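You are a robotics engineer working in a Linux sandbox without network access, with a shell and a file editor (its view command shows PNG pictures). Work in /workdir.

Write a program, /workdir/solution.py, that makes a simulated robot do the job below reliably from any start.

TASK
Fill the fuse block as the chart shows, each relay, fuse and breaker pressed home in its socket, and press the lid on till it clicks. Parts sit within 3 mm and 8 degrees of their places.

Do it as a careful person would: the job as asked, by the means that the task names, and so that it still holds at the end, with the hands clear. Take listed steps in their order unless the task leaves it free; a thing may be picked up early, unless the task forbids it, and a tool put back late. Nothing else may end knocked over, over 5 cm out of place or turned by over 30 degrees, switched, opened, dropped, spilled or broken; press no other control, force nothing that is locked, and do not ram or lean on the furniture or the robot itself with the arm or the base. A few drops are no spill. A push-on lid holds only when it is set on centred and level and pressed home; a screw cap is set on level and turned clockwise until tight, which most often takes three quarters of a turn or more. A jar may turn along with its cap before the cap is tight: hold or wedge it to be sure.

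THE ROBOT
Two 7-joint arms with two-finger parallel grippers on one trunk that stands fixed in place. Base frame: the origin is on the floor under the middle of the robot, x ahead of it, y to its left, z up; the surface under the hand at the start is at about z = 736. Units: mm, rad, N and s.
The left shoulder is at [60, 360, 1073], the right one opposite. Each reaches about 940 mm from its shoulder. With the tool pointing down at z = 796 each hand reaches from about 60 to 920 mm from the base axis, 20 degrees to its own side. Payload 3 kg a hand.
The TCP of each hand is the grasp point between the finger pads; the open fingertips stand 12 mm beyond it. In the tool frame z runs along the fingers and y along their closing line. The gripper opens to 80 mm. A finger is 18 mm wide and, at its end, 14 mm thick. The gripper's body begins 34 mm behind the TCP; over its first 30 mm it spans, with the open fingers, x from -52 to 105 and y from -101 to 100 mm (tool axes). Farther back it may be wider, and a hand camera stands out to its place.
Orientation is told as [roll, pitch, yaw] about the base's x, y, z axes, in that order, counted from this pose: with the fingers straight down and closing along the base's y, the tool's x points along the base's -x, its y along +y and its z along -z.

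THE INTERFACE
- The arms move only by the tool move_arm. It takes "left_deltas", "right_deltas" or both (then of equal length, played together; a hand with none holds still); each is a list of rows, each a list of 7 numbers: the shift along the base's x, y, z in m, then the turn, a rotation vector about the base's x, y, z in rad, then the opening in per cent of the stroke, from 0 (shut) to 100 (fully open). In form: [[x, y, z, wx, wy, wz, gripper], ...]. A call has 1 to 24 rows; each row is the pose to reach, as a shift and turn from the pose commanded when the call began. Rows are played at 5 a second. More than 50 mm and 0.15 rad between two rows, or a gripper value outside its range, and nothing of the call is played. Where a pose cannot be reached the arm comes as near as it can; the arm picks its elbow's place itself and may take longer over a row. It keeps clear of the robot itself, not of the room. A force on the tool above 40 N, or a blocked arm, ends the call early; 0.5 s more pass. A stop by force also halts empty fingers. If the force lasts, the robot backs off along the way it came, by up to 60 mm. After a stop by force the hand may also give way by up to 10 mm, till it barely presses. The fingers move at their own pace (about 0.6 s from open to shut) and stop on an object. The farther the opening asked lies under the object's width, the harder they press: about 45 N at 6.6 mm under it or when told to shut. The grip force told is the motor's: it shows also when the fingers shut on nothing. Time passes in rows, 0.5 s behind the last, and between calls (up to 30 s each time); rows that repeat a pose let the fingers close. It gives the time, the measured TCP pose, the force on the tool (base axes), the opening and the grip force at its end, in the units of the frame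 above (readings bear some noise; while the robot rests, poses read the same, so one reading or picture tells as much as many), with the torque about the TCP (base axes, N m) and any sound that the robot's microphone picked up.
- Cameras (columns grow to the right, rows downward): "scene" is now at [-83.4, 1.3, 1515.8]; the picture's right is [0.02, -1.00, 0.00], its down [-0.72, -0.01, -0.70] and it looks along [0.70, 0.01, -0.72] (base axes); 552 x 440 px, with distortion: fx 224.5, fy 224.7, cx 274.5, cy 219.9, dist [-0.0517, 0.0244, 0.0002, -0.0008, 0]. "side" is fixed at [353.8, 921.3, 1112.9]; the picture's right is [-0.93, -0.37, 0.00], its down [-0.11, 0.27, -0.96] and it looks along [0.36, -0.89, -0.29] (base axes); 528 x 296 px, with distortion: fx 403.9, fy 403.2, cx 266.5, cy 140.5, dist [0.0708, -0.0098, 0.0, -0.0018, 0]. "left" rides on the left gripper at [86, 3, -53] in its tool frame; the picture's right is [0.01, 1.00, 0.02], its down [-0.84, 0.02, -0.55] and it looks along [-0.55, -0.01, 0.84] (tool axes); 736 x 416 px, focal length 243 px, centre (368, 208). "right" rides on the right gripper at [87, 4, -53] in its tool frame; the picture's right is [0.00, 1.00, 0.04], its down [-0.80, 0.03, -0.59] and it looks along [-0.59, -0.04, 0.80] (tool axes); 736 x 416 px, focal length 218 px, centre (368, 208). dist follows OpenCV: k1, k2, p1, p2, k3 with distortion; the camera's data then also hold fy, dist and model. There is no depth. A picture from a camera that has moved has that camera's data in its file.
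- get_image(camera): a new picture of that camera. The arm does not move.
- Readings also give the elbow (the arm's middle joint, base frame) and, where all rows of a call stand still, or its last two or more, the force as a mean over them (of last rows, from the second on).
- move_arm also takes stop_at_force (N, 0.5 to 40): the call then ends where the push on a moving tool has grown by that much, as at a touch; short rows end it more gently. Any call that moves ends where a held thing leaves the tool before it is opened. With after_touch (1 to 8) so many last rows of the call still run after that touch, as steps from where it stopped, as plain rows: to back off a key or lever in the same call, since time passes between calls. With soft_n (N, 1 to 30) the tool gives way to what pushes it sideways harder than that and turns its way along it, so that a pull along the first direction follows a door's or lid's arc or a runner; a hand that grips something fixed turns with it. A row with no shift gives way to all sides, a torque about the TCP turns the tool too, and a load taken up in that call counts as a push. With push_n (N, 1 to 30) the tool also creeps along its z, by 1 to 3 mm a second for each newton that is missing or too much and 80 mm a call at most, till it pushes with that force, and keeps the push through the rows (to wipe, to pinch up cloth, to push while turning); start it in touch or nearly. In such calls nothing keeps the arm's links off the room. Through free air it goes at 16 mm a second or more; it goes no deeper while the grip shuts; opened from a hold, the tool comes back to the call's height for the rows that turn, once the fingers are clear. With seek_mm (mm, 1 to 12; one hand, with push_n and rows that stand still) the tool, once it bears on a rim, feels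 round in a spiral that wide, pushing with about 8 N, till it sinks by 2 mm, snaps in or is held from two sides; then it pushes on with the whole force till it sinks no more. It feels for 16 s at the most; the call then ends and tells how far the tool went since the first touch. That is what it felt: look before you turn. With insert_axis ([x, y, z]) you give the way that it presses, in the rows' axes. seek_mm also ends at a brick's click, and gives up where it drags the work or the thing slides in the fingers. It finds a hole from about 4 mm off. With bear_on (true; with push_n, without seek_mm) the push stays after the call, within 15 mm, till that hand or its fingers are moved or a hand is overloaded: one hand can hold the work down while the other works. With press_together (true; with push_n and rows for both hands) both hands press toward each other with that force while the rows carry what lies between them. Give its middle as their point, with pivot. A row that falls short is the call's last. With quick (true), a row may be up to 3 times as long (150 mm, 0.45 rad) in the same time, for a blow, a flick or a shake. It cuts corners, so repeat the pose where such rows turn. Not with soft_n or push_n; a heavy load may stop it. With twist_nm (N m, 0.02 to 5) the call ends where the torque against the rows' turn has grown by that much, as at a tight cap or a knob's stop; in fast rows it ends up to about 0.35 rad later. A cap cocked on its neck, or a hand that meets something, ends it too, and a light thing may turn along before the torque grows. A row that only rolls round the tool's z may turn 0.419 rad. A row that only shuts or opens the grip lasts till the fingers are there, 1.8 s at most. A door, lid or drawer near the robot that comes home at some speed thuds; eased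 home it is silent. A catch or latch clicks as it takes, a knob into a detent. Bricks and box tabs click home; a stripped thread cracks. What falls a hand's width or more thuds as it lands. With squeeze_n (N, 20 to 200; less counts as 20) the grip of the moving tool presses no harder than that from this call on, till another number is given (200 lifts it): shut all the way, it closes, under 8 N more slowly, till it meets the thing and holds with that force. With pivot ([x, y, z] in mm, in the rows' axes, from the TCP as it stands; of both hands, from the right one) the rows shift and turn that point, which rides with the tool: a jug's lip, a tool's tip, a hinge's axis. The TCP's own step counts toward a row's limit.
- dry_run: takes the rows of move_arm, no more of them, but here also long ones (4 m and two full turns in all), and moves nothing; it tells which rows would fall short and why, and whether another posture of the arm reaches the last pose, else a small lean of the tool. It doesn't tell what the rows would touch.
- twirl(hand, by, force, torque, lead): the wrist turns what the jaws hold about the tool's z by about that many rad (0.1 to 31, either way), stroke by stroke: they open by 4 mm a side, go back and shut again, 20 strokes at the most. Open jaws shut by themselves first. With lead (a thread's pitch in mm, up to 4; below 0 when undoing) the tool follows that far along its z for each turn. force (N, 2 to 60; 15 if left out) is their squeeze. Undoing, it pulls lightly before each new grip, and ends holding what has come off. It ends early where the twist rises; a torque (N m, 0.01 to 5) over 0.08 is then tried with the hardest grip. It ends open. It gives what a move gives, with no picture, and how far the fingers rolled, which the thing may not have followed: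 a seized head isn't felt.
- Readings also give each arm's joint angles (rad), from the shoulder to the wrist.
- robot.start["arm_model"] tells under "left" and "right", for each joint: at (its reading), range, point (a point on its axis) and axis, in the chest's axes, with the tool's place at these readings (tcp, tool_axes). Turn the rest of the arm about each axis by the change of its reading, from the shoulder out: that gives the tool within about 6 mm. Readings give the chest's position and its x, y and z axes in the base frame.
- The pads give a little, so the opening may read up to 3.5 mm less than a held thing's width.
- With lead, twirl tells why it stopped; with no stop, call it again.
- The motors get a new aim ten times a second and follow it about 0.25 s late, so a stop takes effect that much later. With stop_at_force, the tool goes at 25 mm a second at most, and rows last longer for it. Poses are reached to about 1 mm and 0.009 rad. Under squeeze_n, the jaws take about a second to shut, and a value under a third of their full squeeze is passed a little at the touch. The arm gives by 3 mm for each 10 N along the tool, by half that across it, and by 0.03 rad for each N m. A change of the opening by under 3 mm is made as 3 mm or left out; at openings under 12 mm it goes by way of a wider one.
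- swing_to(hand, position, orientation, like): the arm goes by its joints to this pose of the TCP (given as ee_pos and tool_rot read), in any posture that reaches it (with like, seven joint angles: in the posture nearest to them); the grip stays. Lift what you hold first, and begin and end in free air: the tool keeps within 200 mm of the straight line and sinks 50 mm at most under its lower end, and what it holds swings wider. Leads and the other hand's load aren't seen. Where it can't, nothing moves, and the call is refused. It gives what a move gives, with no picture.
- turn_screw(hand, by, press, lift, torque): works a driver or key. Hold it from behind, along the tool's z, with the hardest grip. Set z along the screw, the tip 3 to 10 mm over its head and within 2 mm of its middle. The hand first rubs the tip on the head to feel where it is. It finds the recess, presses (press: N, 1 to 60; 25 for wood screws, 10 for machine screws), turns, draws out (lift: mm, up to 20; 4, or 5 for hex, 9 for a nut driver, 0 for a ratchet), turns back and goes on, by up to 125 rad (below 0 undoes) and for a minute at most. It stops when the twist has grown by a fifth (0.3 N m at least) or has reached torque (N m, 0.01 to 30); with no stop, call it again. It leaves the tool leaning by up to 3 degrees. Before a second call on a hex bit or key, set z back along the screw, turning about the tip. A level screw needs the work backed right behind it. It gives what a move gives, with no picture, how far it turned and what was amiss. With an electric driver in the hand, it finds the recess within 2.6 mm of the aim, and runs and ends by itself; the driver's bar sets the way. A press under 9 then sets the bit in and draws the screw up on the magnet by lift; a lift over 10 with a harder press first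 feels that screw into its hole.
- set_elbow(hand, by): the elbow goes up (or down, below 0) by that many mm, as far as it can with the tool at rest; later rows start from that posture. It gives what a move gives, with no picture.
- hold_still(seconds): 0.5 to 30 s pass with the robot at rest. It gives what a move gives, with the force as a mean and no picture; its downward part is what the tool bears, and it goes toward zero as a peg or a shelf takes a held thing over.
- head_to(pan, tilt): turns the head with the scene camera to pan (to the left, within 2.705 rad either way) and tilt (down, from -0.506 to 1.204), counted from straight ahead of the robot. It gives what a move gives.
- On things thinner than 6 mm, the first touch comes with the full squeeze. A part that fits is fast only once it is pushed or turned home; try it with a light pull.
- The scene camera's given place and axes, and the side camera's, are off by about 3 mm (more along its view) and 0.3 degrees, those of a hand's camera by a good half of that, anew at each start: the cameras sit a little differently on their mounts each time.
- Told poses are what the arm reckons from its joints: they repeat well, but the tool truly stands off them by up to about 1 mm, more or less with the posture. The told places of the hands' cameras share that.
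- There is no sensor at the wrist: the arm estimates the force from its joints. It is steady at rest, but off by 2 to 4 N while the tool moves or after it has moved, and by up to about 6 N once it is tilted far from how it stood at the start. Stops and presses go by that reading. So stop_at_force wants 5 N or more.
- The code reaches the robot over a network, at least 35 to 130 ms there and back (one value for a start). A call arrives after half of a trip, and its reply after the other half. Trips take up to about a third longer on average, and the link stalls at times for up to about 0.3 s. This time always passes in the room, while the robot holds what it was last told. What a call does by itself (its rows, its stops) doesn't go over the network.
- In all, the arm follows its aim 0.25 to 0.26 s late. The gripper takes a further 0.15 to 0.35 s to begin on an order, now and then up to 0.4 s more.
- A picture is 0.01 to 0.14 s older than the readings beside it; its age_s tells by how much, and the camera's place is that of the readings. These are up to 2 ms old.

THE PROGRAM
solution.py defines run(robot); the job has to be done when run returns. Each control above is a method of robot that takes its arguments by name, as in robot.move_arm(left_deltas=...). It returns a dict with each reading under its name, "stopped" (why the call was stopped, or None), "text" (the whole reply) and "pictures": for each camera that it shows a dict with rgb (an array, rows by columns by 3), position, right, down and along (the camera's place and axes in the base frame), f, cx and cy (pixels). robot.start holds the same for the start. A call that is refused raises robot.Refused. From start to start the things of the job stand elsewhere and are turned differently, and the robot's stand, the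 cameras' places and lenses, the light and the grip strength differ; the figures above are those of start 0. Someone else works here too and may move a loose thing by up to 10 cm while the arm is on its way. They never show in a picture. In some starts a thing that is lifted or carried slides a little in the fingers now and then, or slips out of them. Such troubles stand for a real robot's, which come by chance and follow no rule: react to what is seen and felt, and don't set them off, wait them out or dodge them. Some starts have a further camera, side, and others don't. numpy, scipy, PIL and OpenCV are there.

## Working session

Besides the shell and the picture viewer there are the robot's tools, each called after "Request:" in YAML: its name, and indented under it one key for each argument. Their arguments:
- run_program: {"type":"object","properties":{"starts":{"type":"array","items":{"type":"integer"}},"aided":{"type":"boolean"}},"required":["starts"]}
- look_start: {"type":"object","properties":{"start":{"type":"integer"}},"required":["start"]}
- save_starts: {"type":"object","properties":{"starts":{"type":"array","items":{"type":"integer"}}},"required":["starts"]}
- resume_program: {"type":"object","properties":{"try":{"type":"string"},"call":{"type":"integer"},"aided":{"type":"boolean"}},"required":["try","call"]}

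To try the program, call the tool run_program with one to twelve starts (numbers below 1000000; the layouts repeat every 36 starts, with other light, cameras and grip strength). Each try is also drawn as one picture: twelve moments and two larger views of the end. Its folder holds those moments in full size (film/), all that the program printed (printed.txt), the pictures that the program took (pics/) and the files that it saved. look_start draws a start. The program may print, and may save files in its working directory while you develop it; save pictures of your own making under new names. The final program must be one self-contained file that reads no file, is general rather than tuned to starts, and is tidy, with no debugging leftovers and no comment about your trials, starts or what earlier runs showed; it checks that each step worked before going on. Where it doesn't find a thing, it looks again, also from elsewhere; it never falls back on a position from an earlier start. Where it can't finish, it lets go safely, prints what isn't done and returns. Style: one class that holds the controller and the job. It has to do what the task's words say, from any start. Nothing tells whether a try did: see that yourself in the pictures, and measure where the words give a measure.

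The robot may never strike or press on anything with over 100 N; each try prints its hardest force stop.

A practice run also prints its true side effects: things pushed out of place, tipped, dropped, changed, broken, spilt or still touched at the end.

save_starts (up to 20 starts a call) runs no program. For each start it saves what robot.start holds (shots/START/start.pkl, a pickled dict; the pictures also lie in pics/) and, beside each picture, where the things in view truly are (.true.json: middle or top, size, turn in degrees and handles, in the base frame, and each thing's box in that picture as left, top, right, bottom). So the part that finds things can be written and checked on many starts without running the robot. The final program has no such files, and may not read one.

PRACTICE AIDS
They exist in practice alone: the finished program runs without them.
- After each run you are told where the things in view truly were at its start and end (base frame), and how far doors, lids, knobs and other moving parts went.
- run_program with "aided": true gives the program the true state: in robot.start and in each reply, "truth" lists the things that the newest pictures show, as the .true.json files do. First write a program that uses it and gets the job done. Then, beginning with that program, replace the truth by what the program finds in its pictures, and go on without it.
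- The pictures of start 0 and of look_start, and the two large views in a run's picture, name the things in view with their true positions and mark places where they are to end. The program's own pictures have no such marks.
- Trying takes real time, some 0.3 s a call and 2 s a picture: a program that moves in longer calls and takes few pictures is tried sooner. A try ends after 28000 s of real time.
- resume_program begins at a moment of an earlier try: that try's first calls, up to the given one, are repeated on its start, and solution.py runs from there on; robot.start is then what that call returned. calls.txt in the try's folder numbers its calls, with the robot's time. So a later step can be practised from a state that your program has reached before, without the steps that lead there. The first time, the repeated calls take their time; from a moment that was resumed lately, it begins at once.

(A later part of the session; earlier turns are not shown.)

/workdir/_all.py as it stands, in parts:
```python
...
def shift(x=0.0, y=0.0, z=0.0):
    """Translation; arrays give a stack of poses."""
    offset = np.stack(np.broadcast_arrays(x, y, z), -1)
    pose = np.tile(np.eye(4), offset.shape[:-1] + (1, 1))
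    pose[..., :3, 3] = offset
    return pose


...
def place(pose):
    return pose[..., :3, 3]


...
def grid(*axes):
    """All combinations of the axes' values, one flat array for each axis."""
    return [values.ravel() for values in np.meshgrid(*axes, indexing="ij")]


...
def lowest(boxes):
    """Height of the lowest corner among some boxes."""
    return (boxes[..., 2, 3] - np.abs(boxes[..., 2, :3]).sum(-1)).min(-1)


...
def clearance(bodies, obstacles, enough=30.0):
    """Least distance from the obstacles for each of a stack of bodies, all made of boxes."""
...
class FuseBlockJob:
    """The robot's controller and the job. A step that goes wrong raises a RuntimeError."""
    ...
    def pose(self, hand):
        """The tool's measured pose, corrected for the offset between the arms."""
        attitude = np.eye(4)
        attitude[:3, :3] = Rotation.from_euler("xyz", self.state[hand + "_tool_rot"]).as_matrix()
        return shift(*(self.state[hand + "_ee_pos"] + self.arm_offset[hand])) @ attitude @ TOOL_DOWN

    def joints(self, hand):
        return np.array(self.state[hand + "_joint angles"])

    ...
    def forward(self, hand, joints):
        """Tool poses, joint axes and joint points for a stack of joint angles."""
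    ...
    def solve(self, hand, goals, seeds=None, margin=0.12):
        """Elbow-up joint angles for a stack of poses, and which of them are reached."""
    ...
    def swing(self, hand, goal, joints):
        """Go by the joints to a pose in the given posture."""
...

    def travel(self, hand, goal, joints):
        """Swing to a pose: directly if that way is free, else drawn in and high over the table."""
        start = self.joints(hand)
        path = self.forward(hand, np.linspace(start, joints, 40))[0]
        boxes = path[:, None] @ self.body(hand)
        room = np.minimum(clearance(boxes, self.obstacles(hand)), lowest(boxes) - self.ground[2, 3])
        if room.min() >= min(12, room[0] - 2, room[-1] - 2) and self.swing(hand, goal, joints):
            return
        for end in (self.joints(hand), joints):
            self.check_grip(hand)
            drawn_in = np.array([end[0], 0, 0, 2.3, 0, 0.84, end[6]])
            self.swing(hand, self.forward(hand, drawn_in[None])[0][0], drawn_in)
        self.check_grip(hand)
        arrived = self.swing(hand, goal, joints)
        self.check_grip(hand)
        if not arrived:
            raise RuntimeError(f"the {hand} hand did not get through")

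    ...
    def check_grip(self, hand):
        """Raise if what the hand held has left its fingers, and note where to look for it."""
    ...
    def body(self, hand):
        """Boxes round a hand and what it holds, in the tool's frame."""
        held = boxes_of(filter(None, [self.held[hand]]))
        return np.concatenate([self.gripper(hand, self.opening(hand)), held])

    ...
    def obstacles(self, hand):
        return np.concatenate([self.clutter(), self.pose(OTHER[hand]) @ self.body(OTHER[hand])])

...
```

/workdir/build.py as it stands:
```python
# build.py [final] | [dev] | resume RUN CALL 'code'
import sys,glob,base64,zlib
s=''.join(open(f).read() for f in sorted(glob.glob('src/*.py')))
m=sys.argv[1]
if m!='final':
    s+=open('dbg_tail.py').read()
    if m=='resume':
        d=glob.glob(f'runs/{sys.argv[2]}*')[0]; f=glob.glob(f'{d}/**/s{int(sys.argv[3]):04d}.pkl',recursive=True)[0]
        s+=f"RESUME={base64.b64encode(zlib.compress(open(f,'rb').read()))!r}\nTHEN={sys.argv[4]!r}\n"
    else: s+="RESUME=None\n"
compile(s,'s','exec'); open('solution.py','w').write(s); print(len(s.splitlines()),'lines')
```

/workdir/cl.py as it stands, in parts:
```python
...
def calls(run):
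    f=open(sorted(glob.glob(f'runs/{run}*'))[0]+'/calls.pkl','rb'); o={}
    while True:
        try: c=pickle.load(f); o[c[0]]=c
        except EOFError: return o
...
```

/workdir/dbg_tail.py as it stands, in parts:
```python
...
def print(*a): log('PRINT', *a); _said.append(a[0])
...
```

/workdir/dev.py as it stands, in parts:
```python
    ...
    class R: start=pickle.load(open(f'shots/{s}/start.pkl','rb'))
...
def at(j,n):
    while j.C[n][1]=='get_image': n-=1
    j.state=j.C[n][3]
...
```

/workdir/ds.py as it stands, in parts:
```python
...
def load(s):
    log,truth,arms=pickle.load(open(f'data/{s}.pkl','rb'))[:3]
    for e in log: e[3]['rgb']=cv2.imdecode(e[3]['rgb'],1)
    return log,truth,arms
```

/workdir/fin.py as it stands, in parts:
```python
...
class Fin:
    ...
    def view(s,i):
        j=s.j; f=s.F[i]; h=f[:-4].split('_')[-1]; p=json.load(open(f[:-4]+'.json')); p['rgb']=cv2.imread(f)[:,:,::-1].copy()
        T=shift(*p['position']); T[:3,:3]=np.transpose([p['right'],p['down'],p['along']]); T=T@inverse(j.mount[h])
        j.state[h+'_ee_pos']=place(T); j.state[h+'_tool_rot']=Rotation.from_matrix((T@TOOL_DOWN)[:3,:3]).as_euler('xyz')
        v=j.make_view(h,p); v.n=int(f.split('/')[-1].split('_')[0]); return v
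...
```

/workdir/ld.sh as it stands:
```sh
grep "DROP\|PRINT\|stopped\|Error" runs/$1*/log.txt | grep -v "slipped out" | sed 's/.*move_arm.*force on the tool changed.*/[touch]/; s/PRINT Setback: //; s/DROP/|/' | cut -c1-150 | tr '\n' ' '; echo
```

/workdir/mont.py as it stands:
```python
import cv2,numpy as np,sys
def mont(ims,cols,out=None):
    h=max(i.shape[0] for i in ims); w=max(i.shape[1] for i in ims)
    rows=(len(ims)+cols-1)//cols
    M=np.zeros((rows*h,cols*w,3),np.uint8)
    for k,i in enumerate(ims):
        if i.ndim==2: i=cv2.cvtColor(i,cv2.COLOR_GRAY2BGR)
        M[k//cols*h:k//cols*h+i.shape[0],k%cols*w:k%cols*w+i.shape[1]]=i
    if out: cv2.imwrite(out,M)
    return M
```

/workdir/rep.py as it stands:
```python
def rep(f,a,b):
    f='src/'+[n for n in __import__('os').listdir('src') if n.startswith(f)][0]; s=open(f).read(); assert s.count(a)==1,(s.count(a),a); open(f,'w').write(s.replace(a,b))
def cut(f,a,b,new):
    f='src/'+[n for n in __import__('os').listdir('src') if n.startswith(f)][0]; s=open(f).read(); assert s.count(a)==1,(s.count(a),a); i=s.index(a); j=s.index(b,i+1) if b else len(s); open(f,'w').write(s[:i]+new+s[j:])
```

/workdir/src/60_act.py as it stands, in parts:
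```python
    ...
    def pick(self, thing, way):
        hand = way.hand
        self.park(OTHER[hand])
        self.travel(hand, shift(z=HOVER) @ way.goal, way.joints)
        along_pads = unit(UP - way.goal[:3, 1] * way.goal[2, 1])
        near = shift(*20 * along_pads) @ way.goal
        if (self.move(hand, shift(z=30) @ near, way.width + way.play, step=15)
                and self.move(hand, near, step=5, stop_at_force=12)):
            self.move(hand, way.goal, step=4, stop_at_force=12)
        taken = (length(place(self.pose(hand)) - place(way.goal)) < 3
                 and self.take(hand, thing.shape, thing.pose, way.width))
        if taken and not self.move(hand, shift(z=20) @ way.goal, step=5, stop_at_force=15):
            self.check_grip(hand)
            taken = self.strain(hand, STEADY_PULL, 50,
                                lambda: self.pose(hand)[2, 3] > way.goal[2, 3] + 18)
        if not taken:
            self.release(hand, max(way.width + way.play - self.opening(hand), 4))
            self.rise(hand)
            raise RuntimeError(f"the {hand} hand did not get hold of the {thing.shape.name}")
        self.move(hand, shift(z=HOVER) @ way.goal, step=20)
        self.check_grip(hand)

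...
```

```bash
cd /workdir; sh ld.sh 042
```

```text
| 1 40 239 [(63, 18)] | 2 54 190 [(57, 27)] | 3 160 302 [(56, 28)] | 4 54 286 [(64, 19)] | 5 164 269 [(58, 17)] | 6 207 283 [(47, 12)] | 7 191 175 [(26, 0)] | 8 167 180 [(46, 17)] | 9 198 186 [(26, 0)] | 10 203 195 [(26, 0)] | 11 76 293 [(55, 26)] | 12 207 271 [(56, 6)] | 13 143 147 [(61, 17)] | 14 77 184 [(56, 28)] | 15 179 152 [(26, 0)] | 16 46 232 [(64, 17)] | 17 163 196 [(26, 0)] | 18 196 294 [(56, 28)] | 19 59 199 [(56, 28)] | 20 151 289 [(58, 16)] | 21 84 175 [(65, 19)] | 22 205 159 [(26, 0)] | 23 30 265 [(92, 1)] | 24 69 266 [(64, 19)] | 25 30 188 [(56, 28)] | 26 168 236 [(57, 29)] | 27 151 254 [(55, 9)] | 28 203 228 [(35, 7)] | 29 46 260 [(62, 9)] | 30 128 266 [(57, 29)] PRINT drops 30 closed True 
```

```bash
cd /workdir && python - <<'E'
import cl,numpy as np,glob
for run in ['027_start27','027_start30','027_start31']:
    C=cl.calls(run); pics=[n for n in C if C[n][1]=='get_image']
    for n,(_,name,k,r) in C.items():
        if 'snap' in str(r.get('heard')):
            h='left' if 'left_deltas' in k else 'right'; p=np.array(r[h+'_ee_pos'])
            seq=[]
            for m in pics:
                if m>n:
                    for t in C[m][3].get('truth',[]):
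                        if 'centre' in t and np.hypot(*(p-t['centre'])[:2])<8 and 'lid' not in t['name']:
                            v=(t['name'][:7],t['foot_top_z'][1],t['tilt'])
                            if not seq or seq[-1]!=v: seq.append(v)
            if seq and seq[0][0][:5] in('small','large'): print(run[-2:],n,k.get('stop_at_force'),[(C[m][3][h+'_ee_pos'][2],round(C[m][3][h+'_wrist_force'][2])) for m in range(n-1,n+3)],seq)
E
```

```text
27 166 None [(803.8, 22), (801.2, 20), (801.2, 1), (801.2, 0)] [('large r', 803.0, 0), ('large r', 803.0, 1)]
27 252 None [(808.1, 23), (805.1, 20), (805.1, 2), (804.8, 1)] [('small r', 803.0, 1), ('small r', 803.0, 0), ('small r', 802.0, 0)]
27 541 None [(800.8, 20), (798.2, 21), (798.2, 1), (798.5, -2)] [('large r', 802.0, 1)]
31 148 None [(803.5, 20), (800.1, 18), (800.0, 1), (800.0, -1)] [('large r', 802.0, 1), ('large r', 802.0, 0)]
31 249 None [(806.4, 18), (804.6, 22), (804.6, 0), (804.7, 0)] [('small r', 801.0, 0)]
31 296 None [(809.2, 20), (805.6, 18), (805.6, 0), (805.4, 0)] [('small r', 802.0, 1)]
31 691 None [(805.5, 18), (802.7, 18), (802.7, -2), (802.7, 0)] [('small r', 802.0, 2)]
31 843 None [(807.9, 18), (805.3, 19), (805.3, -2), (805.2, -1)] [('small r', 802.0, 2)]
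31 931 None [(801.5, 19), (799.6, 21), (799.7, 1), (799.7, 0)] [('large r', 801.0, 0)]
31 984 None [(803.3, 22), (799.9, 19), (799.9, 1), (799.8, 0)] [('large r', 802.0, 1)]
```

```bash
cd /workdir && awk 'length>100' src/*.py; python build.py final && grep -c "DEV ONLY\|truth\|pickle" solution.py; mkdir -p old/src7 && cp src/*.py old/src7/
```

```text
1653 lines
0
```

Request:
run_program:
  starts: [1456,1497,1535,1572,1610,1648,1685]

```text
start 1456: the program ran to its end; ended at 1905 s after 1010 calls; force stops 0; side effects: none; picture: runs/043_start1456/film.png
truly, at the start (base frame, mm): large relay middle [426.0, 346.0, 759.0], turned 22.0 degrees; large relay middle [721.0, 349.0, 759.0], turned -163.0 degrees; large relay middle [807.0, 171.0, 759.0], turned 109.0 degrees; small relay middle [386.0, 401.0, 753.0], turned 1.0 degrees; small relay middle [552.0, 513.0, 753.0], turned -69.0 degrees; small relay middle [549.0, 63.0, 753.0], turned -127.0 degrees; small relay middle [578.0, -4.0, 753.0], turned -50.0 degrees; red fuse middle [488.0, 58.0, 749.0], turned -139.0 degrees; green fuse middle [668.0, 240.0, 750.0], turned -79.0 degrees; blue fuse middle [848.0, -33.0, 749.0], turned -3.0 degrees; circuit breaker middle [527.0, 167.0, 750.0], turned -140.0 degrees; yellow fuse middle [862.0, 43.0, 749.0], turned -28.0 degrees; orange fuse middle [781.0, -295.0, 749.0], turned 21.0 degrees; green fuse middle [590.0, -187.0, 749.0], turned -108.0 degrees; circuit breaker middle [826.0, 105.0, 750.0], turned 4.0 degrees; fuse block lid middle [916.0, -184.0, 774.0], turned 8.0 degrees
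truly, at the end (base frame, mm): large relay middle [605.0, 169.0, 797.0], turned 100.0 degrees; large relay middle [651.0, 177.0, 797.0], turned -80.0 degrees; large relay middle [697.0, 185.0, 798.0], turned -80.0 degrees; small relay middle [645.0, 124.0, 798.0], turned 100.0 degrees; small relay middle [612.0, 118.0, 798.0], turned 100.0 degrees; small relay middle [677.0, 130.0, 798.0], turned 100.0 degrees; small relay middle [709.0, 136.0, 799.0], turned 100.0 degrees; red fuse middle [720.0, 79.0, 794.0], turned 101.0 degrees; green fuse middle [664.0, 18.0, 794.0], turned 101.0 degrees; blue fuse middle [655.0, 68.0, 794.0], turned 101.0 degrees; circuit breaker middle [632.0, 11.0, 797.0], turned 101.0 degrees; yellow fuse middle [729.0, 30.0, 794.0], turned 101.0 degrees; orange fuse middle [697.0, 23.0, 794.0], turned 101.0 degrees; green fuse middle [687.0, 73.0, 794.0], turned 101.0 degrees; circuit breaker middle [623.0, 62.0, 797.0], turned 100.0 degrees; fuse block lid middle [666.0, 100.0, 810.0], turned 101.0 degrees
Setback: the fuse slipped out of the right hand.
Setback: the small relay slipped out of the right hand.
Setback: the small relay does not go in.
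Setback: the small relay slipped out of the right hand.
Setback: the lid slipped out of the right hand.
The block is filled and its lid is on.

start 1497: the program ran to its end; ended at 1399 s after 733 calls; force stops 0; side effects: none; picture: runs/043_start1497/film.png
truly, at the start (base frame, mm): large relay middle [712.0, 364.0, 749.0], turned -26.0 degrees; large relay middle [765.0, 297.0, 749.0], turned 154.0 degrees; large relay middle [800.0, 199.0, 749.0], turned -33.0 degrees; small relay middle [418.0, 262.0, 742.0], turned 27.0 degrees; small relay middle [698.0, 243.0, 742.0], turned 165.0 degrees; small relay middle [537.0, 233.0, 742.0], turned 43.0 degrees; small relay middle [828.0, 9.0, 742.0], turned -111.0 degrees; red fuse middle [527.0, 4.0, 738.0], turned 51.0 degrees; green fuse middle [484.0, 56.0, 738.0], turned 123.0 degrees; blue fuse middle [576.0, -152.0, 738.0], turned -114.0 degrees; circuit breaker middle [480.0, 168.0, 740.0], turned -72.0 degrees; yellow fuse middle [775.0, -3.0, 738.0], turned 87.0 degrees; orange fuse middle [652.0, -266.0, 758.0], turned 9.0 degrees; green fuse middle [446.0, 18.0, 738.0], turned -93.0 degrees; circuit breaker middle [439.0, -204.0, 740.0], turned 174.0 degrees; fuse block lid middle [917.0, -223.0, 764.0], turned -13.0 degrees
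truly, at the end (base frame, mm): large relay middle [614.0, 166.0, 787.0], turned 96.0 degrees; large relay middle [660.0, 171.0, 786.0], turned -84.0 degrees; large relay middle [706.0, 176.0, 786.0], turned -83.0 degrees; small relay middle [616.0, 115.0, 787.0], turned 96.0 degrees; small relay middle [715.0, 126.0, 787.0], turned 97.0 degrees; small relay middle [649.0, 119.0, 787.0], turned 96.0 degrees; small relay middle [682.0, 122.0, 787.0], turned 96.0 degrees; red fuse middle [721.0, 70.0, 784.0], turned 96.0 degrees; green fuse middle [688.0, 66.0, 784.0], turned 96.0 degrees; blue fuse middle [656.0, 62.0, 783.0], turned 96.0 degrees; circuit breaker middle [629.0, 8.0, 787.0], turned 96.0 degrees; yellow fuse middle [726.0, 19.0, 783.0], turned 96.0 degrees; orange fuse middle [694.0, 16.0, 784.0], turned -84.0 degrees; green fuse middle [661.0, 12.0, 784.0], turned 96.0 degrees; circuit breaker middle [623.0, 59.0, 787.0], turned 97.0 degrees; fuse block lid middle [669.0, 93.0, 799.0], turned -84.0 degrees
Setback: the lid slipped out of the right hand.
The block is filled and its lid is on.

start 1535: the program ran to its end; ended at 1527 s after 807 calls; force stops 0; side effects: none; picture: runs/043_start1535/film.png
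truly, at the start (base frame, mm): large relay middle [822.0, 130.0, 761.0], turned 24.0 degrees; large relay middle [520.0, 473.0, 761.0], turned -166.0 degrees; large relay middle [879.0, 83.0, 761.0], turned 99.0 degrees; small relay middle [681.0, 205.0, 759.0], turned -89.0 degrees; small relay middle [544.0, 336.0, 754.0], turned 9.0 degrees; small relay middle [905.0, 292.0, 754.0], turned -88.0 degrees; small relay middle [794.0, 242.0, 754.0], turned -20.0 degrees; red fuse middle [567.0, 65.0, 751.0], turned -153.0 degrees; green fuse middle [490.0, 157.0, 751.0], turned 60.0 degrees; blue fuse middle [568.0, 10.0, 751.0], turned -74.0 degrees; circuit breaker middle [498.0, 46.0, 752.0], turned 5.0 degrees; yellow fuse middle [810.0, 4.0, 751.0], turned 87.0 degrees; orange fuse middle [792.0, 68.0, 751.0], turned 116.0 degrees; green fuse middle [563.0, 166.0, 751.0], turned 78.0 degrees; circuit breaker middle [432.0, -2.0, 752.0], turned -10.0 degrees; fuse block lid middle [848.0, -257.0, 775.0], turned 34.0 degrees
truly, at the end (base frame, mm): large relay middle [693.0, 160.0, 795.0], turned -98.0 degrees; large relay middle [650.0, 166.0, 795.0], turned -98.0 degrees; large relay middle [736.0, 154.0, 796.0], turned -98.0 degrees; small relay middle [642.0, 119.0, 796.0], turned 82.0 degrees; small relay middle [672.0, 115.0, 796.0], turned 83.0 degrees; small relay middle [702.0, 111.0, 797.0], turned 82.0 degrees; small relay middle [732.0, 107.0, 796.0], turned 83.0 degrees; red fuse middle [725.0, 54.0, 793.0], turned 82.0 degrees; green fuse middle [659.0, 16.0, 793.0], turned 82.0 degrees; blue fuse middle [665.0, 62.0, 793.0], turned 82.0 degrees; circuit breaker middle [635.0, 66.0, 796.0], turned 82.0 degrees; yellow fuse middle [719.0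, 7.0, 793.0], turned 82.0 degrees; green fuse middle [695.0, 58.0, 793.0], turned 82.0 degrees; circuit breaker middle [628.0, 19.0, 796.0], turned 82.0 degrees; fuse block lid middle [684.0, 88.0, 807.0], turned 82.0 degrees
The block is filled and its lid is on.

start 1572: the program ran to its end; ended at 1875 s after 951 calls; force stops 1, the hardest at 83 N; side effects: none; picture: runs/043_start1572/film.png
truly, at the start (base frame, mm): large relay middle [512.0, 90.0, 751.0], turned -170.0 degrees; large relay middle [706.0, 333.0, 751.0], turned 138.0 degrees; large relay middle [771.0, 77.0, 751.0], turned -171.0 degrees; small relay middle [724.0, 165.0, 744.0], turned 159.0 degrees; small relay middle [796.0, 233.0, 744.0], turned -104.0 degrees; small relay middle [788.0, 21.0, 744.0], turned 73.0 degrees; small relay middle [517.0, 162.0, 744.0], turned -30.0 degrees; red fuse middle [624.0, -182.0, 743.0], turned 153.0 degrees; green fuse middle [534.0, -48.0, 740.0], turned -16.0 degrees; blue fuse middle [476.0, -100.0, 740.0], turned -119.0 degrees; circuit breaker middle [447.0, -210.0, 742.0], turned -142.0 degrees; yellow fuse middle [486.0, -341.0, 740.0], turned -167.0 degrees; orange fuse middle [541.0, -376.0, 740.0], turned 158.0 degrees; green fuse middle [696.0, -219.0, 740.0], turned 60.0 degrees; circuit breaker middle [771.0, -46.0, 742.0], turned 49.0 degrees; fuse block lid middle [822.0, -365.0, 766.0], turned 108.0 degrees
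truly, at the end (base frame, mm): large relay middle [663.0, 29.0, 788.0], turned 89.0 degrees; large relay middle [617.0, 30.0, 788.0], turned 89.0 degrees; small relay middle [678.0, -21.0, 788.0], turned 89.0 degrees; small relay middle [646.0, -20.0, 789.0], turned 89.0 degrees; small relay middle [613.0, -20.0, 788.0], turned 89.0 degrees; red fuse middle [709.0, -79.0, 786.0], turned 89.0 degrees; green fuse middle [643.0, -128.0, 786.0], turned 89.0 degrees; blue fuse middle [644.0, -78.0, 785.0], turned 89.0 degrees; circuit breaker middle [612.0, -76.0, 788.0], turned 89.0 degrees; yellow fuse middle [708.0, -129.0, 786.0], turned 89.0 degrees; orange fuse middle [676.0, -129.0, 786.0], turned 89.0 degrees; green fuse middle [677.0, -78.0, 785.0], turned 89.0 degrees; fuse block lid middle [661.0, -48.0, 800.0], turned 89.0 degrees
Setback: the fuse cannot be reached.
Setback: the right hand did not get through.
The block is filled and its lid is on.

start 1610: the program ran to its end; ended at 1861 s after 990 calls; force stops 0; side effects: none; picture: runs/043_start1610/film.png
truly, at the start (base frame, mm): large relay middle [860.0, -62.0, 750.0], turned 160.0 degrees; large relay middle [486.0, -123.0, 750.0], turned 29.0 degrees; large relay middle [614.0, 151.0, 750.0], turned 106.0 degrees; small relay middle [619.0, 222.0, 744.0], turned -39.0 degrees; small relay middle [559.0, -16.0, 744.0], turned -175.0 degrees; small relay middle [801.0, -42.0, 744.0], turned -76.0 degrees; small relay middle [864.0, 10.0, 744.0], turned -118.0 degrees; red fuse middle [475.0, -301.0, 740.0], turned -92.0 degrees; green fuse middle [419.0, -393.0, 740.0], turned 128.0 degrees; blue fuse middle [512.0, -230.0, 740.0], turned -59.0 degrees; circuit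 breaker middle [798.0, -366.0, 741.0], turned 156.0 degrees; yellow fuse middle [386.0, -226.0, 740.0], turned 24.0 degrees; orange fuse middle [576.0, -268.0, 740.0], turned -137.0 degrees; green fuse middle [791.0, -226.0, 740.0], turned 135.0 degrees; circuit breaker middle [443.0, -178.0, 741.0], turned 96.0 degrees; fuse block lid middle [731.0, -495.0, 764.0], turned -15.0 degrees
truly, at the end (base frame, mm): large relay middle [646.0, -76.0, 787.0], turned -102.0 degrees; large relay middle [733.0, -95.0, 786.0], turned 78.0 degrees; large relay middle [689.0, -85.0, 787.0], turned 77.0 degrees; small relay middle [664.0, -129.0, 786.0], turned 77.0 degrees; small relay middle [725.0, -143.0, 786.0], turned 77.0 degrees; small relay middle [633.0, -123.0, 786.0], turned 78.0 degrees; red fuse middle [713.0, -196.0, 783.0], turned 78.0 degrees; green fuse middle [641.0, -230.0, 784.0], turned 78.0 degrees; blue fuse middle [652.0, -182.0, 783.0], turned 78.0 degrees; circuit breaker middle [621.0, -176.0, 786.0], turned 78.0 degrees; yellow fuse middle [703.0, -243.0, 784.0], turned 78.0 degrees; orange fuse middle [672.0, -237.0, 783.0], turned 78.0 degrees; green fuse middle [682.0, -189.0, 783.0], turned 78.0 degrees; circuit breaker middle [611.0, -223.0, 786.0], turned 77.0 degrees; fuse block lid middle [673.0, -158.0, 798.0], turned 78.0 degrees
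Setback: the small relay slipped out of the right hand.
Setback: the large relay slipped out of the left hand.
Setback: the breaker slipped out of the left hand.
Setback: the small relay slipped out of the left hand.
Setback: the fuse slipped out of the left hand.
The block is filled and its lid is on.

start 1648: the program ran to its end; ended at 1558 s after 823 calls; force stops 0; side effects: none; picture: runs/043_start1648/film.png
truly, at the start (base frame, mm): large relay middle [459.0, 15.0, 761.0], turned 23.0 degrees; large relay middle [467.0, 242.0, 761.0], turned 4.0 degrees; large relay middle [463.0, -63.0, 761.0], turned 37.0 degrees; small relay middle [749.0, 62.0, 755.0], turned -147.0 degrees; small relay middle [694.0, 157.0, 755.0], turned -50.0 degrees; small relay middle [491.0, 143.0, 755.0], turned -109.0 degrees; small relay middle [498.0, 417.0, 755.0], turned 103.0 degrees; red fuse middle [629.0, -192.0, 751.0], turned 97.0 degrees; green fuse middle [469.0, 72.0, 751.0], turned 173.0 degrees; blue fuse middle [390.0, -163.0, 751.0], turned 34.0 degrees; circuit breaker middle [757.0, -100.0, 753.0], turned 134.0 degrees; yellow fuse middle [717.0, -171.0, 751.0], turned 82.0 degrees; orange fuse middle [440.0, -366.0, 751.0], turned 119.0 degrees; green fuse middle [738.0, 11.0, 751.0], turned -92.0 degrees; circuit breaker middle [515.0, -146.0, 753.0], turned -87.0 degrees; fuse block lid middle [708.0, -343.0, 776.0], turned 79.0 degrees
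truly, at the end (base frame, mm): large relay middle [549.0, 68.0, 797.0], turned 88.0 degrees; large relay middle [639.0, 65.0, 797.0], turned 88.0 degrees; large relay middle [594.0, 66.0, 797.0], turned -92.0 degrees; small relay middle [544.0, 19.0, 798.0], turned 87.0 degrees; small relay middle [639.0, 15.0, 798.0], turned 88.0 degrees; small relay middle [608.0, 17.0, 798.0], turned 88.0 degrees; small relay middle [576.0, 18.0, 798.0], turned 88.0 degrees; red fuse middle [637.0, -40.0, 795.0], turned 88.0 degrees; green fuse middle [572.0, -86.0, 795.0], turned 88.0 degrees; blue fuse middle [574.0, -37.0, 795.0], turned 88.0 degrees; circuit breaker middle [540.0, -85.0, 798.0], turned 88.0 degrees; yellow fuse middle [635.0, -89.0, 795.0], turned 88.0 degrees; orange fuse middle [604.0, -88.0, 795.0], turned 88.0 degrees; green fuse middle [606.0, -38.0, 795.0], turned 88.0 degrees; circuit breaker middle [542.0, -36.0, 798.0], turned 88.0 degrees; fuse block lid middle [591.0, -9.0, 810.0], turned 88.0 degrees
Setback: the left hand did not get hold of the fuse.
The block is filled and its lid is on.

start 1685: the program ran to its end; ended at 1898 s after 982 calls; force stops 0; side effects: none; picture: runs/043_start1685/film.png
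truly, at the start (base frame, mm): large relay middle [510.0, 209.0, 756.0], turned 150.0 degrees; large relay middle [728.0, 331.0, 756.0], turned -151.0 degrees; large relay middle [661.0, 326.0, 760.0], turned 95.0 degrees; small relay middle [709.0, 536.0, 750.0], turned -131.0 degrees; small relay middle [735.0, 404.0, 750.0], turned -38.0 degrees; small relay middle [800.0, 406.0, 750.0], turned 80.0 degrees; small relay middle [400.0, 323.0, 750.0], turned 131.0 degrees; red fuse middle [574.0, -156.0, 746.0], turned 67.0 degrees; green fuse middle [516.0, 39.0, 746.0], turned -76.0 degrees; blue fuse middle [548.0, 146.0, 746.0], turned -57.0 degrees; circuit breaker middle [469.0, -158.0, 748.0], turned -19.0 degrees; yellow fuse middle [622.0, 62.0, 746.0], turned 85.0 degrees; orange fuse middle [581.0, -228.0, 746.0], turned -35.0 degrees; green fuse middle [565.0, 76.0, 746.0], turned -11.0 degrees; circuit breaker middle [745.0, -242.0, 748.0], turned 173.0 degrees; fuse block lid middle [770.0, -53.0, 771.0], turned 93.0 degrees
truly, at the end (base frame, mm): large relay middle [624.0, 260.0, 792.0], turned 94.0 degrees; large relay middle [713.0, 266.0, 793.0], turned -86.0 degrees; large relay middle [669.0, 263.0, 792.0], turned -86.0 degrees; small relay middle [688.0, 216.0, 793.0], turned 94.0 degrees; small relay middle [719.0, 218.0, 793.0], turned 94.0 degrees; small relay middle [626.0, 211.0, 793.0], turned 94.0 degrees; small relay middle [657.0, 213.0, 793.0], turned 94.0 degrees; red fuse middle [723.0, 164.0, 790.0], turned 94.0 degrees; green fuse middle [664.0, 111.0, 789.0], turned 94.0 degrees; blue fuse middle [660.0, 159.0, 790.0], turned 94.0 degrees; circuit breaker middle [629.0, 157.0, 792.0], turned 94.0 degrees; yellow fuse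 middle [726.0, 115.0, 790.0], turned 94.0 degrees; orange fuse middle [695.0, 113.0, 789.0], turned 94.0 degrees; green fuse middle [692.0, 161.0, 789.0], turned 94.0 degrees; circuit breaker middle [632.0, 108.0, 792.0], turned -86.0 degrees; fuse block lid middle [674.0, 188.0, 804.0], turned 94.0 degrees
Setback: the left hand did not get hold of the small relay.
Setback: the large relay slipped out of the left hand.
Setback: the small relay slipped out of the right hand.
Setback: the breaker slipped out of the left hand.
The block is filled and its lid is on.
```

```bash
cd /workdir; d=runs/043_start1572; awk 'NF>4' $d/calls.txt | cut -d' ' -f4- | cut -c1-70 | sed 's/[0-9]\+/N/g' | sort | uniq -c | sort -rn | head -5; grep -v "as much as was asked" $d/calls.txt | awk 'NF>4' | head -5 | cut -c1-250; ls $d/film | tr '\n' ' '
```

```text
00_0s.png 01_53s.png 02_110s.png 03_219s.png 04_303s.png 05_466s.png 06_641s.png 07_928s.png 08_1087s.png 09_1337s.png 10_1568s.png 11_1875s.png 
```

Request:
save_starts:
  starts: [1572]

```text
shots/1572: start.pkl, pics/000_scene.true.json, pics/000_right.true.json, pics/000_left.true.json, pics/000_side.true.json
```

```bash
cd /workdir && python - <<'E'
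import re,glob,json,numpy as np
d='runs/043_start1572'; L=[l.split() for l in open(d+'/calls.txt')]
F=sorted([f for f in glob.glob(d+'/pics/*.json') if '/000_' not in f],key=lambda f:int(f.split('/')[-1].split('_')[0])); i=0; o=''
for n,t,_,name in L:
    if name=='get_image':
        p=json.load(open(F[i])); i+=1
        if i>32 and i%2==0: o+=f" [{i-1} #{n} {float(t):.0f}s {F[i-1].split('_')[-1][0]}{int(p['position'][0])},{int(p['position'][1])}]"
    elif i>=32: o+=name[0]
print(re.sub('m+',lambda m:f'{len(m[0])}',o))
E
```

```text
ss [33 #73 156s r704,-174]s6ss [35 #84 184s r478,-240]ss [37 #88 187s r451,-285]sss [39 #93 199s l803,142]s7s5ss [41 #111 231s l448,-42]s7s1s5s1s11sss [43 #146 298s l725,-19]s5ss [45 #156 320s l791,-18]s7s5ss [47 #174 352s l332,0]ss7s1s5s1s12sss [49 #211 426s r663,-290]s7s5sss [51 #230 460s l332,24]s7s1s5s1s12sss [53 #266 530s l764,237]s7s5ss [55 #284 560s l448,-41]s7s1s5s1s12sss [57 #320 636s l828,300]s7s5ss [59 #338 668s l449,-66]s7s1s5s1s11ss [61 #372 726s r453,-53]s7s5sss [63 #391 762s l307,0]ss7s1s5s1s13sss [65 #429 837s r392,-95]s7s5ss [67 #447 865s r382,-49]s7s5sss [69 #466 895s l552,223]s7s1s5s1s12ss [71 #501 956s r366,-204]s7s1s5s1s11sss [73 #536 1026s r445,-402]s7s5ss [75 #554 1061s r474,-133]ss7s1s5s1s10ss [77 #588 1127s r504,-437]s5ss [79 #598 1146s r456,-436]s7s1s5s1s12sss [81 #634 1217s r375,-49]s7s5ss [83 #652 1245s r358,-75]s7s1s5s1s7sss [85 #683 1308s r822,-485]ss [87 #687 1314s r666,-248]1sssssssss [89 #699 1347s r855,-52]s5ss [91 #709 1370s r821,-485]ss [93 #713 1376s r861,-71]s5ssss [95 #725 1408s r822,-245]ssss [97 #731 1421s r814,-128]s5ssss [99 #743 1452s r822,-243]ssss [101 #749 1464s r762,-37]s6ss [103 #760 1490s r709,-138]s7s5ss [105 #778 1525s r512,-74]s7s1s5s1s7ss [107 #808 1590s l466,156]s7s1s5s1s11sss [109 #843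 1658s l661,404]s7s1s5s1s11ss [111 #877 1725s r762,-261]ss [113 #881 1730s r531,-175]s7ss [115 #893 1764s r435,-239]s7s1s5s1s13sss [117 #930 1836s r821,-485]s7s11s
```

View /workdir/runs/043_start1572/film.png

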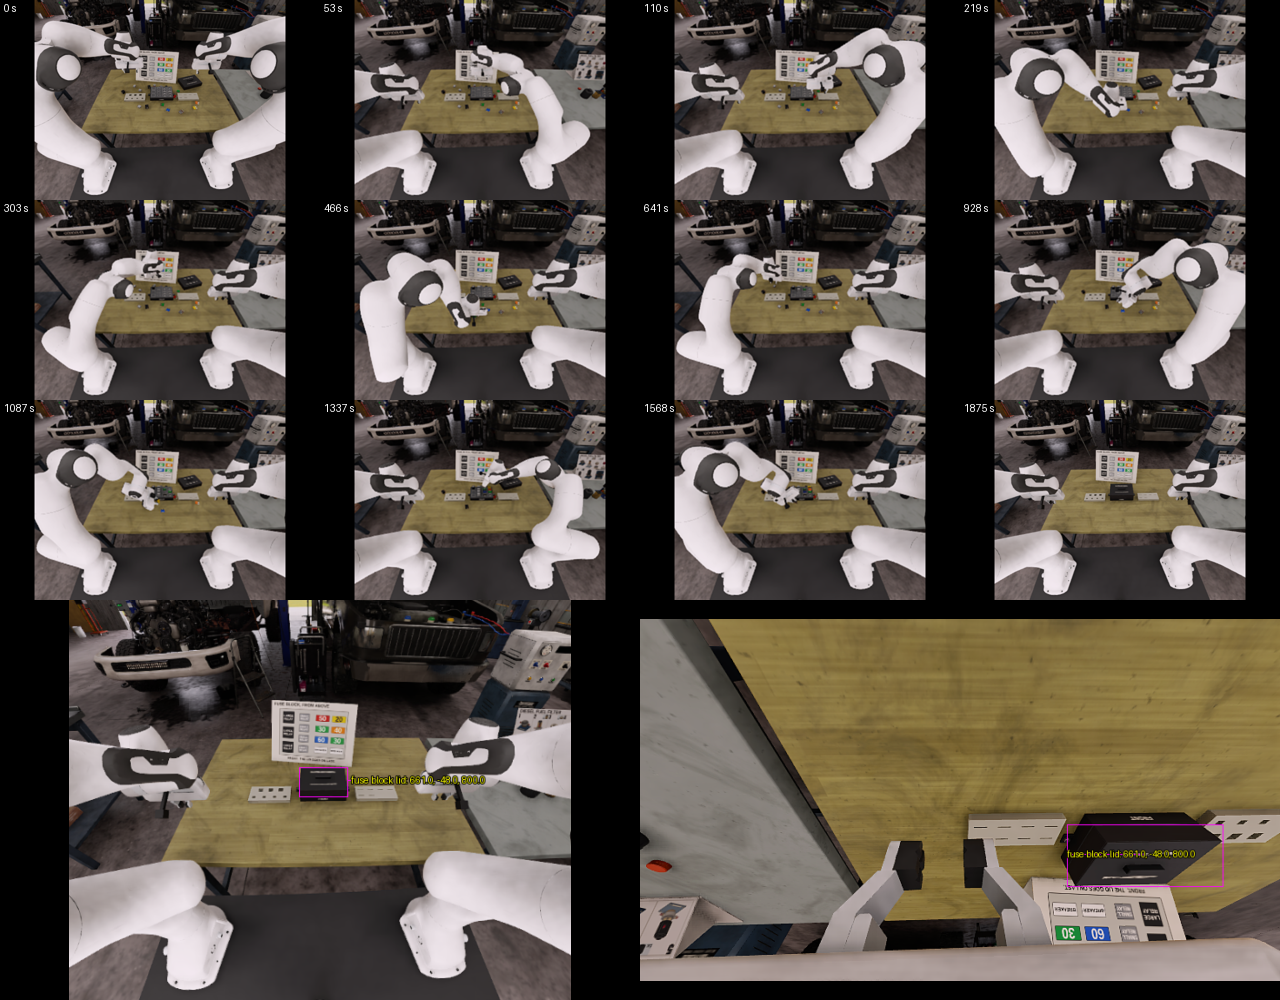

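```bash
cd /workdir && sed -n '684,701p' runs/043_start1572/calls.txt | tr '\n' ';'; echo; sed -n '714,750p' runs/043_start1572/calls.txt | sed 's/ s / /; s/_.*//' | tr '\n' ';'; echo; cat > t48.py <<'E'
from fin import *
f=Fin('043_start1572'); j=f.j
print('chart',place(j.fixtures[-1]).round(),j.scale)
for i in range(86,103):
    v=f.view(i); T=j.pose(v.hand); print(i,v.n,v.hand[0],place(T).round(),T[:3,2].round(2),T[:3,0].round(2))
mont([cv2.resize(f.view(i).rgb[:,:,::-1],None,fx=.6,fy=.6) for i in (87,88,89,114,116,117)],3,'v/a.png')
E
python t48.py
```

```text
684 1311.4 s swing_to;685 1311.6 s get_image;686 1313.7 s swing_to;687 1313.8 s get_image;688 1324.3 s move_arm;689 1326.0 s swing_to;690 1329.2 s swing_to;691 1331.6 s swing_to;692 1334.1 s swing_to;693 1335.0 s swing_to;694 1337.5 s swing_to;695 1337.6 s get_image;696 1340.4 s swing_to;697 1343.2 s swing_to;698 1346.9 s swing_to;699 1347.0 s get_image;700 1354.3 s swing_to;701 1356.0 s move_arm;
714 1386.2 swing;715 1387.6 move;716 1392.8 move;717 1393.7 move;718 1396.2 move;719 1397.4 move;720 1400.4 swing;721 1402.7 swing;722 1406.0 swing;723 1406.1 get;724 1407.5 swing;725 1407.6 get;726 1411.5 swing;727 1413.0 swing;728 1415.5 swing;729 1415.7 get;730 1421.3 swing;731 1421.4 get;732 1428.9 swing;733 1430.5 move;734 1435.9 move;735 1436.8 move;736 1439.3 move;737 1440.6 move;738 1443.9 swing;739 1446.4 swing;740 1450.4 swing;741 1450.6 get;742 1452.0 swing;743 1452.1 get;744 1456.0 swing;745 1458.3 swing;746 1461.2 swing;747 1461.4 get;748 1463.4 swing;749 1463.5 get;750 1468.5 swing;
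chart [992. -13. 847.] 1.052684462484934
86 740 r [ 567. -149.  832.] [ 0.32 -0.12 -0.94] [ 0.88 -0.32  0.34]
87 742 r [ 628. -173.  835.] [-0. -0. -1.] [ 0.5  -0.87  0.  ]
88 751 r [ 743. -102.  819.] [ 0.17  0.3  -0.94] [0.47 0.81 0.34]
89 755 r [771. -47. 824.] [ 0.  0. -1.] [ 1. -0.  0.]
90 763 r [ 765. -340.  946.] [ 0.32 -0.12 -0.94] [ 0.88 -0.32  0.34]
91 765 r [ 811. -401.  938.] [-0. -0. -1.] [ 0.17 -0.98  0.  ]
92 767 r [723. -85. 828.] [ 0.41  0.16 -0.9 ] [0.85 0.31 0.44]
93 769 r [776. -67. 836.] [-0. -0. -1.] [ 1.  0. -0.]
94 779 r [ 827. -426.  946.] [-0.06  0.33 -0.94] [-0.17  0.93  0.34]
95 781 r [ 832. -330.  940.] [-0. -0. -1.] [-0.17  0.98 -0.  ]
96 786 r [ 780. -137.  854.] [-0.  0. -1.] [-0.17  0.99  0.  ]
97 788 r [777. -53. 853.] [-0.   -0.01 -1.  ] [ 0.5  -0.87  0.  ]
98 798 r [ 828. -426.  945.] [-0.06  0.34 -0.94] [-0.16  0.93  0.34]
99 800 r [ 832. -328.  940.] [ 0. -0. -1.] [-0.17  0.99 -0.  ]
100 804 r [ 786. -173.  836.] [ 0.41  0.14 -0.9 ] [0.43 0.84 0.33]
101 806 r [ 772. -122.  837.] [-0. -0. -1.] [-0.18  0.98 -0.  ]
102 816 r [ 754. -267.  819.] [-0.06  0.34 -0.94] [-0.16  0.93  0.34]
```

View /workdir/v/a.png

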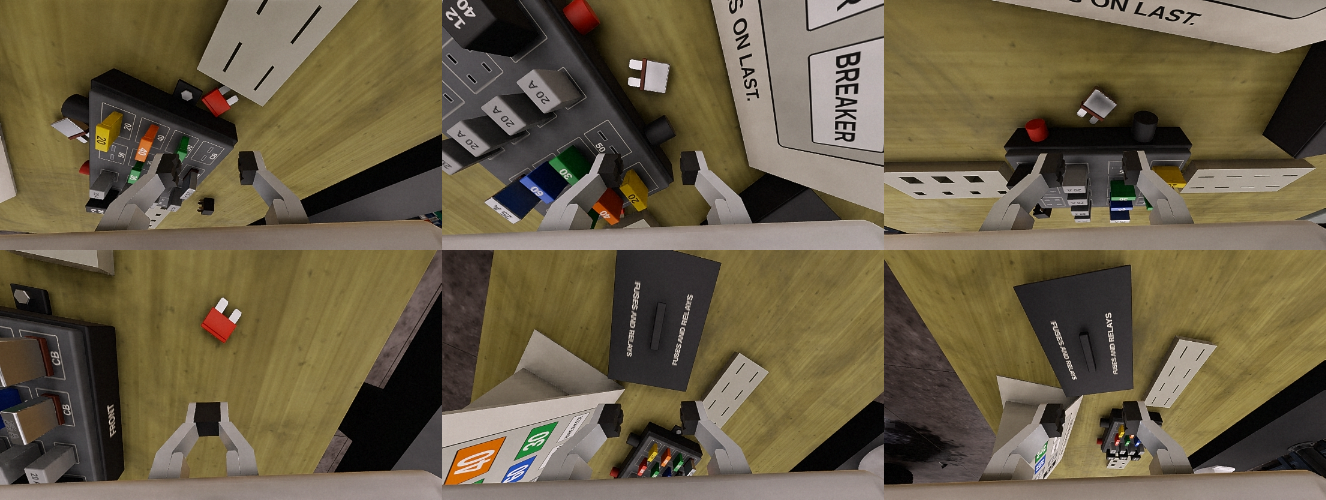

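```bash
cd /workdir && cp solution.py old/solution_043.py && cat > solution.py <<'E'
import pickle
def run(robot):
    s=robot.start
    print({k:v for k,v in s.items() if k not in('pictures','text','arm_model','truth') and not k.startswith(('left','chest','head'))})
    pickle.dump({k:v for k,v in s.items() if k!='pictures'},open('st.pkl','wb'))
    for c in ('right','scene','side'):
        try: robot.get_image(camera=c)
        except Exception: pass
E
```

```text
(no output)
```

Request:
resume_program:
  try: "043_start1572"
  call: 691

```text
start 1572: the program ran to its end; ended at 1332 s after 3 calls; force stops 1, the hardest at 83 N; side effects: pdc yellow is still touched; picture: runs/045_start1572/film.png
truly, at the start (base frame, mm): large relay middle [512.0, 90.0, 751.0], turned -170.0 degrees; large relay middle [706.0, 333.0, 751.0], turned 138.0 degrees; large relay middle [771.0, 77.0, 751.0], turned -171.0 degrees; small relay middle [724.0, 165.0, 744.0], turned 159.0 degrees; small relay middle [796.0, 233.0, 744.0], turned -104.0 degrees; small relay middle [788.0, 21.0, 744.0], turned 73.0 degrees; small relay middle [517.0, 162.0, 744.0], turned -30.0 degrees; red fuse middle [624.0, -182.0, 743.0], turned 153.0 degrees; green fuse middle [534.0, -48.0, 740.0], turned -16.0 degrees; blue fuse middle [476.0, -100.0, 740.0], turned -119.0 degrees; circuit breaker middle [447.0, -210.0, 742.0], turned -142.0 degrees; yellow fuse middle [486.0, -341.0, 740.0], turned -167.0 degrees; orange fuse middle [541.0, -376.0, 740.0], turned 158.0 degrees; green fuse middle [696.0, -219.0, 740.0], turned 60.0 degrees; circuit breaker middle [771.0, -46.0, 742.0], turned 49.0 degrees; fuse block lid middle [822.0, -365.0, 766.0], turned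 108.0 degrees
truly, at the end (base frame, mm): large relay middle [512.0, 90.0, 751.0], turned -170.0 degrees; large relay middle [706.0, 333.0, 751.0], turned 138.0 degrees; large relay middle [709.0, 29.0, 789.0], turned 89.0 degrees; small relay middle [678.0, -21.0, 788.0], turned 89.0 degrees; small relay middle [646.0, -20.0, 789.0], turned 89.0 degrees; small relay middle [711.0, -22.0, 788.0], turned 89.0 degrees; small relay middle [613.0, -20.0, 788.0], turned 89.0 degrees; red fuse middle [620.0, -181.0, 740.0], turned 152.0 degrees; green fuse middle [643.0, -128.0, 786.0], turned 89.0 degrees; blue fuse middle [644.0, -78.0, 785.0], turned 89.0 degrees; circuit breaker middle [612.0, -76.0, 788.0], turned 89.0 degrees; yellow fuse middle [708.0, -129.0, 786.0], turned 89.0 degrees; orange fuse middle [676.0, -129.0, 786.0], turned 89.0 degrees; green fuse middle [677.0, -78.0, 785.0], turned 89.0 degrees; circuit breaker middle [771.0, -46.0, 742.0], turned 49.0 degrees; fuse block lid middle [822.0, -365.0, 766.0], turned 108.0 degrees
{'stopped': 'stopped (right hand): the force on the tool passed its limit at 83 N (the readings are from after the stop); the commanded pose is now the measured one', 't': 1331.6, 'right_ee_pos': [725.1, -168.8, 812.0], 'right_tool_rot': [0.021, 0.169, -2.145], 'right_wrist_force': [0.3, -5.4, 2.3], 'right_wrist_torque': [0.2, 0.06, -0.01], 'right_opening': 43.1, 'right_grip_force': 0.0, 'right_joint angles': [-0.288, 0.864, 0.613, 1.709, -0.599, 0.623, -3.541], 'right_elbow': [345.9, -395.1, 1226.9], 'stops so far': '1, the hardest at 83 N', 'stopped (right hand)': 'the force on the tool passed its limit at 83 N (the readings are from after the stop); the commanded pose is now the measured one'}
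```

```bash
cd /workdir && cp old/solution_043.py solution.py; ls runs/044*/pics
```

```text
ls: cannot access 'runs/044*/pics': No such file or directory
```

```bash
cd /workdir && cat > e20.py <<'E'
from rep import *
cut('30','''    def travel(self''','''        self.check_grip(hand)
        arrived = self.swing''','''    def leeway(self, hand, start, end):
        """How much more room a swing between two postures has than it needs."""
        path = self.forward(hand, np.linspace(start, end, 40))[0]
        boxes = path[:, None] @ self.body(hand)
        room = np.minimum(clearance(boxes, self.obstacles(hand)), lowest(boxes) - self.ground[2, 3])
        return room.min() - min(15, room[0] - 2, room[-1] - 2)

    def retreat(self, hand, joints):
        """Postures that lead from a given one to the arm drawn in; at need it rises first."""
        drawn_in = np.array([joints[0], 0, 0, 2.3, 0, 0.84, joints[6]])
        if self.leeway(hand, joints, drawn_in) >= 0:
            return [drawn_in]
        x, z = grid((0, -40, -100), (40, 80, 130))
        raised = self.solve(hand, shift(x, 0, z) @ self.forward(hand, joints[None])[0], joints)[0]
        rooms = [min(self.leeway(hand, joints, posture), self.leeway(hand, posture, drawn_in))
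                 for posture in raised]
        return [raised[np.argmax(rooms)], drawn_in]

    def travel(self, hand, goal, joints):
        """Swing to a pose: directly if that way is free, else drawn in and high over the table."""
        if self.leeway(hand, self.joints(hand), joints) >= 0 and self.swing(hand, goal, joints):
            return
        for posture in self.retreat(hand, self.joints(hand)) + self.retreat(hand, joints)[::-1]:
            self.check_grip(hand)
            self.swing(hand, self.forward(hand, posture[None])[0][0], posture)
''')
E
python e20.py && cat > t49.py <<'E'
from dev import *
def room(j,h,a,b):
    B=j.forward(h,np.linspace(a,b,80))[0][:,None]@j.body(h); return np.minimum(clearance(B,j.obstacles(h)),lowest(B)-j.ground[2,3])
tot=0; dev=[]
for run in sys.argv[1:]:
    S=sorted(int(f[-8:-4]) for f in glob.glob(f'runs/{run}/s[0-9]*.pkl')); C=cl.calls(run); cur=None; o=[]
    for n,(_,name,k,r) in C.items():
        if name!='swing_to' or n<75 or n-1 not in C: continue
        m=max(s for s in S if s<n)
        if m!=cur:
            cur=m; j=FuseBlockJob.__new__(FuseBlockJob); vars(j).update(pickle.load(open(f'runs/{run}/s{m:04d}.pkl','rb'))[3]); j.C=C; j.parts=[]
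        try: at(j,n-1)
        except KeyError: continue
        h=k['hand']; a=j.joints(h); b=np.array(r[h+'_joint angles']); R=room(j,h,a,b); tot+=1; dev.append(np.abs(b-k['like']).max())
        if R.min()<min(12,R[0]-2,R[-1]-2):
            kind='out' if abs(a[3]-2.3)+abs(a[1])<.1 else 'in' if k['like'][3]==2.3 else 'direct'; s=f'{kind} {R.min():.0f}'
            if kind!='direct':
                e=b if kind=='out' else a; P=[e]+j.retreat(h,e); s+='>%.0f'%min(room(j,h,p,q).min() for p,q in zip(P,P[1:]))
            o.append(s)
    if o: print(run,o)
print(tot,'swings; posture off',np.percentile(dev,[50,99,100]))
E
python t49.py $(ls -d runs/02[5-9]* | sed 's/runs\///')
```

```text
026_start15 ['out 3>15']
9394 swings; posture off [0.02 0.14 2.47]
```

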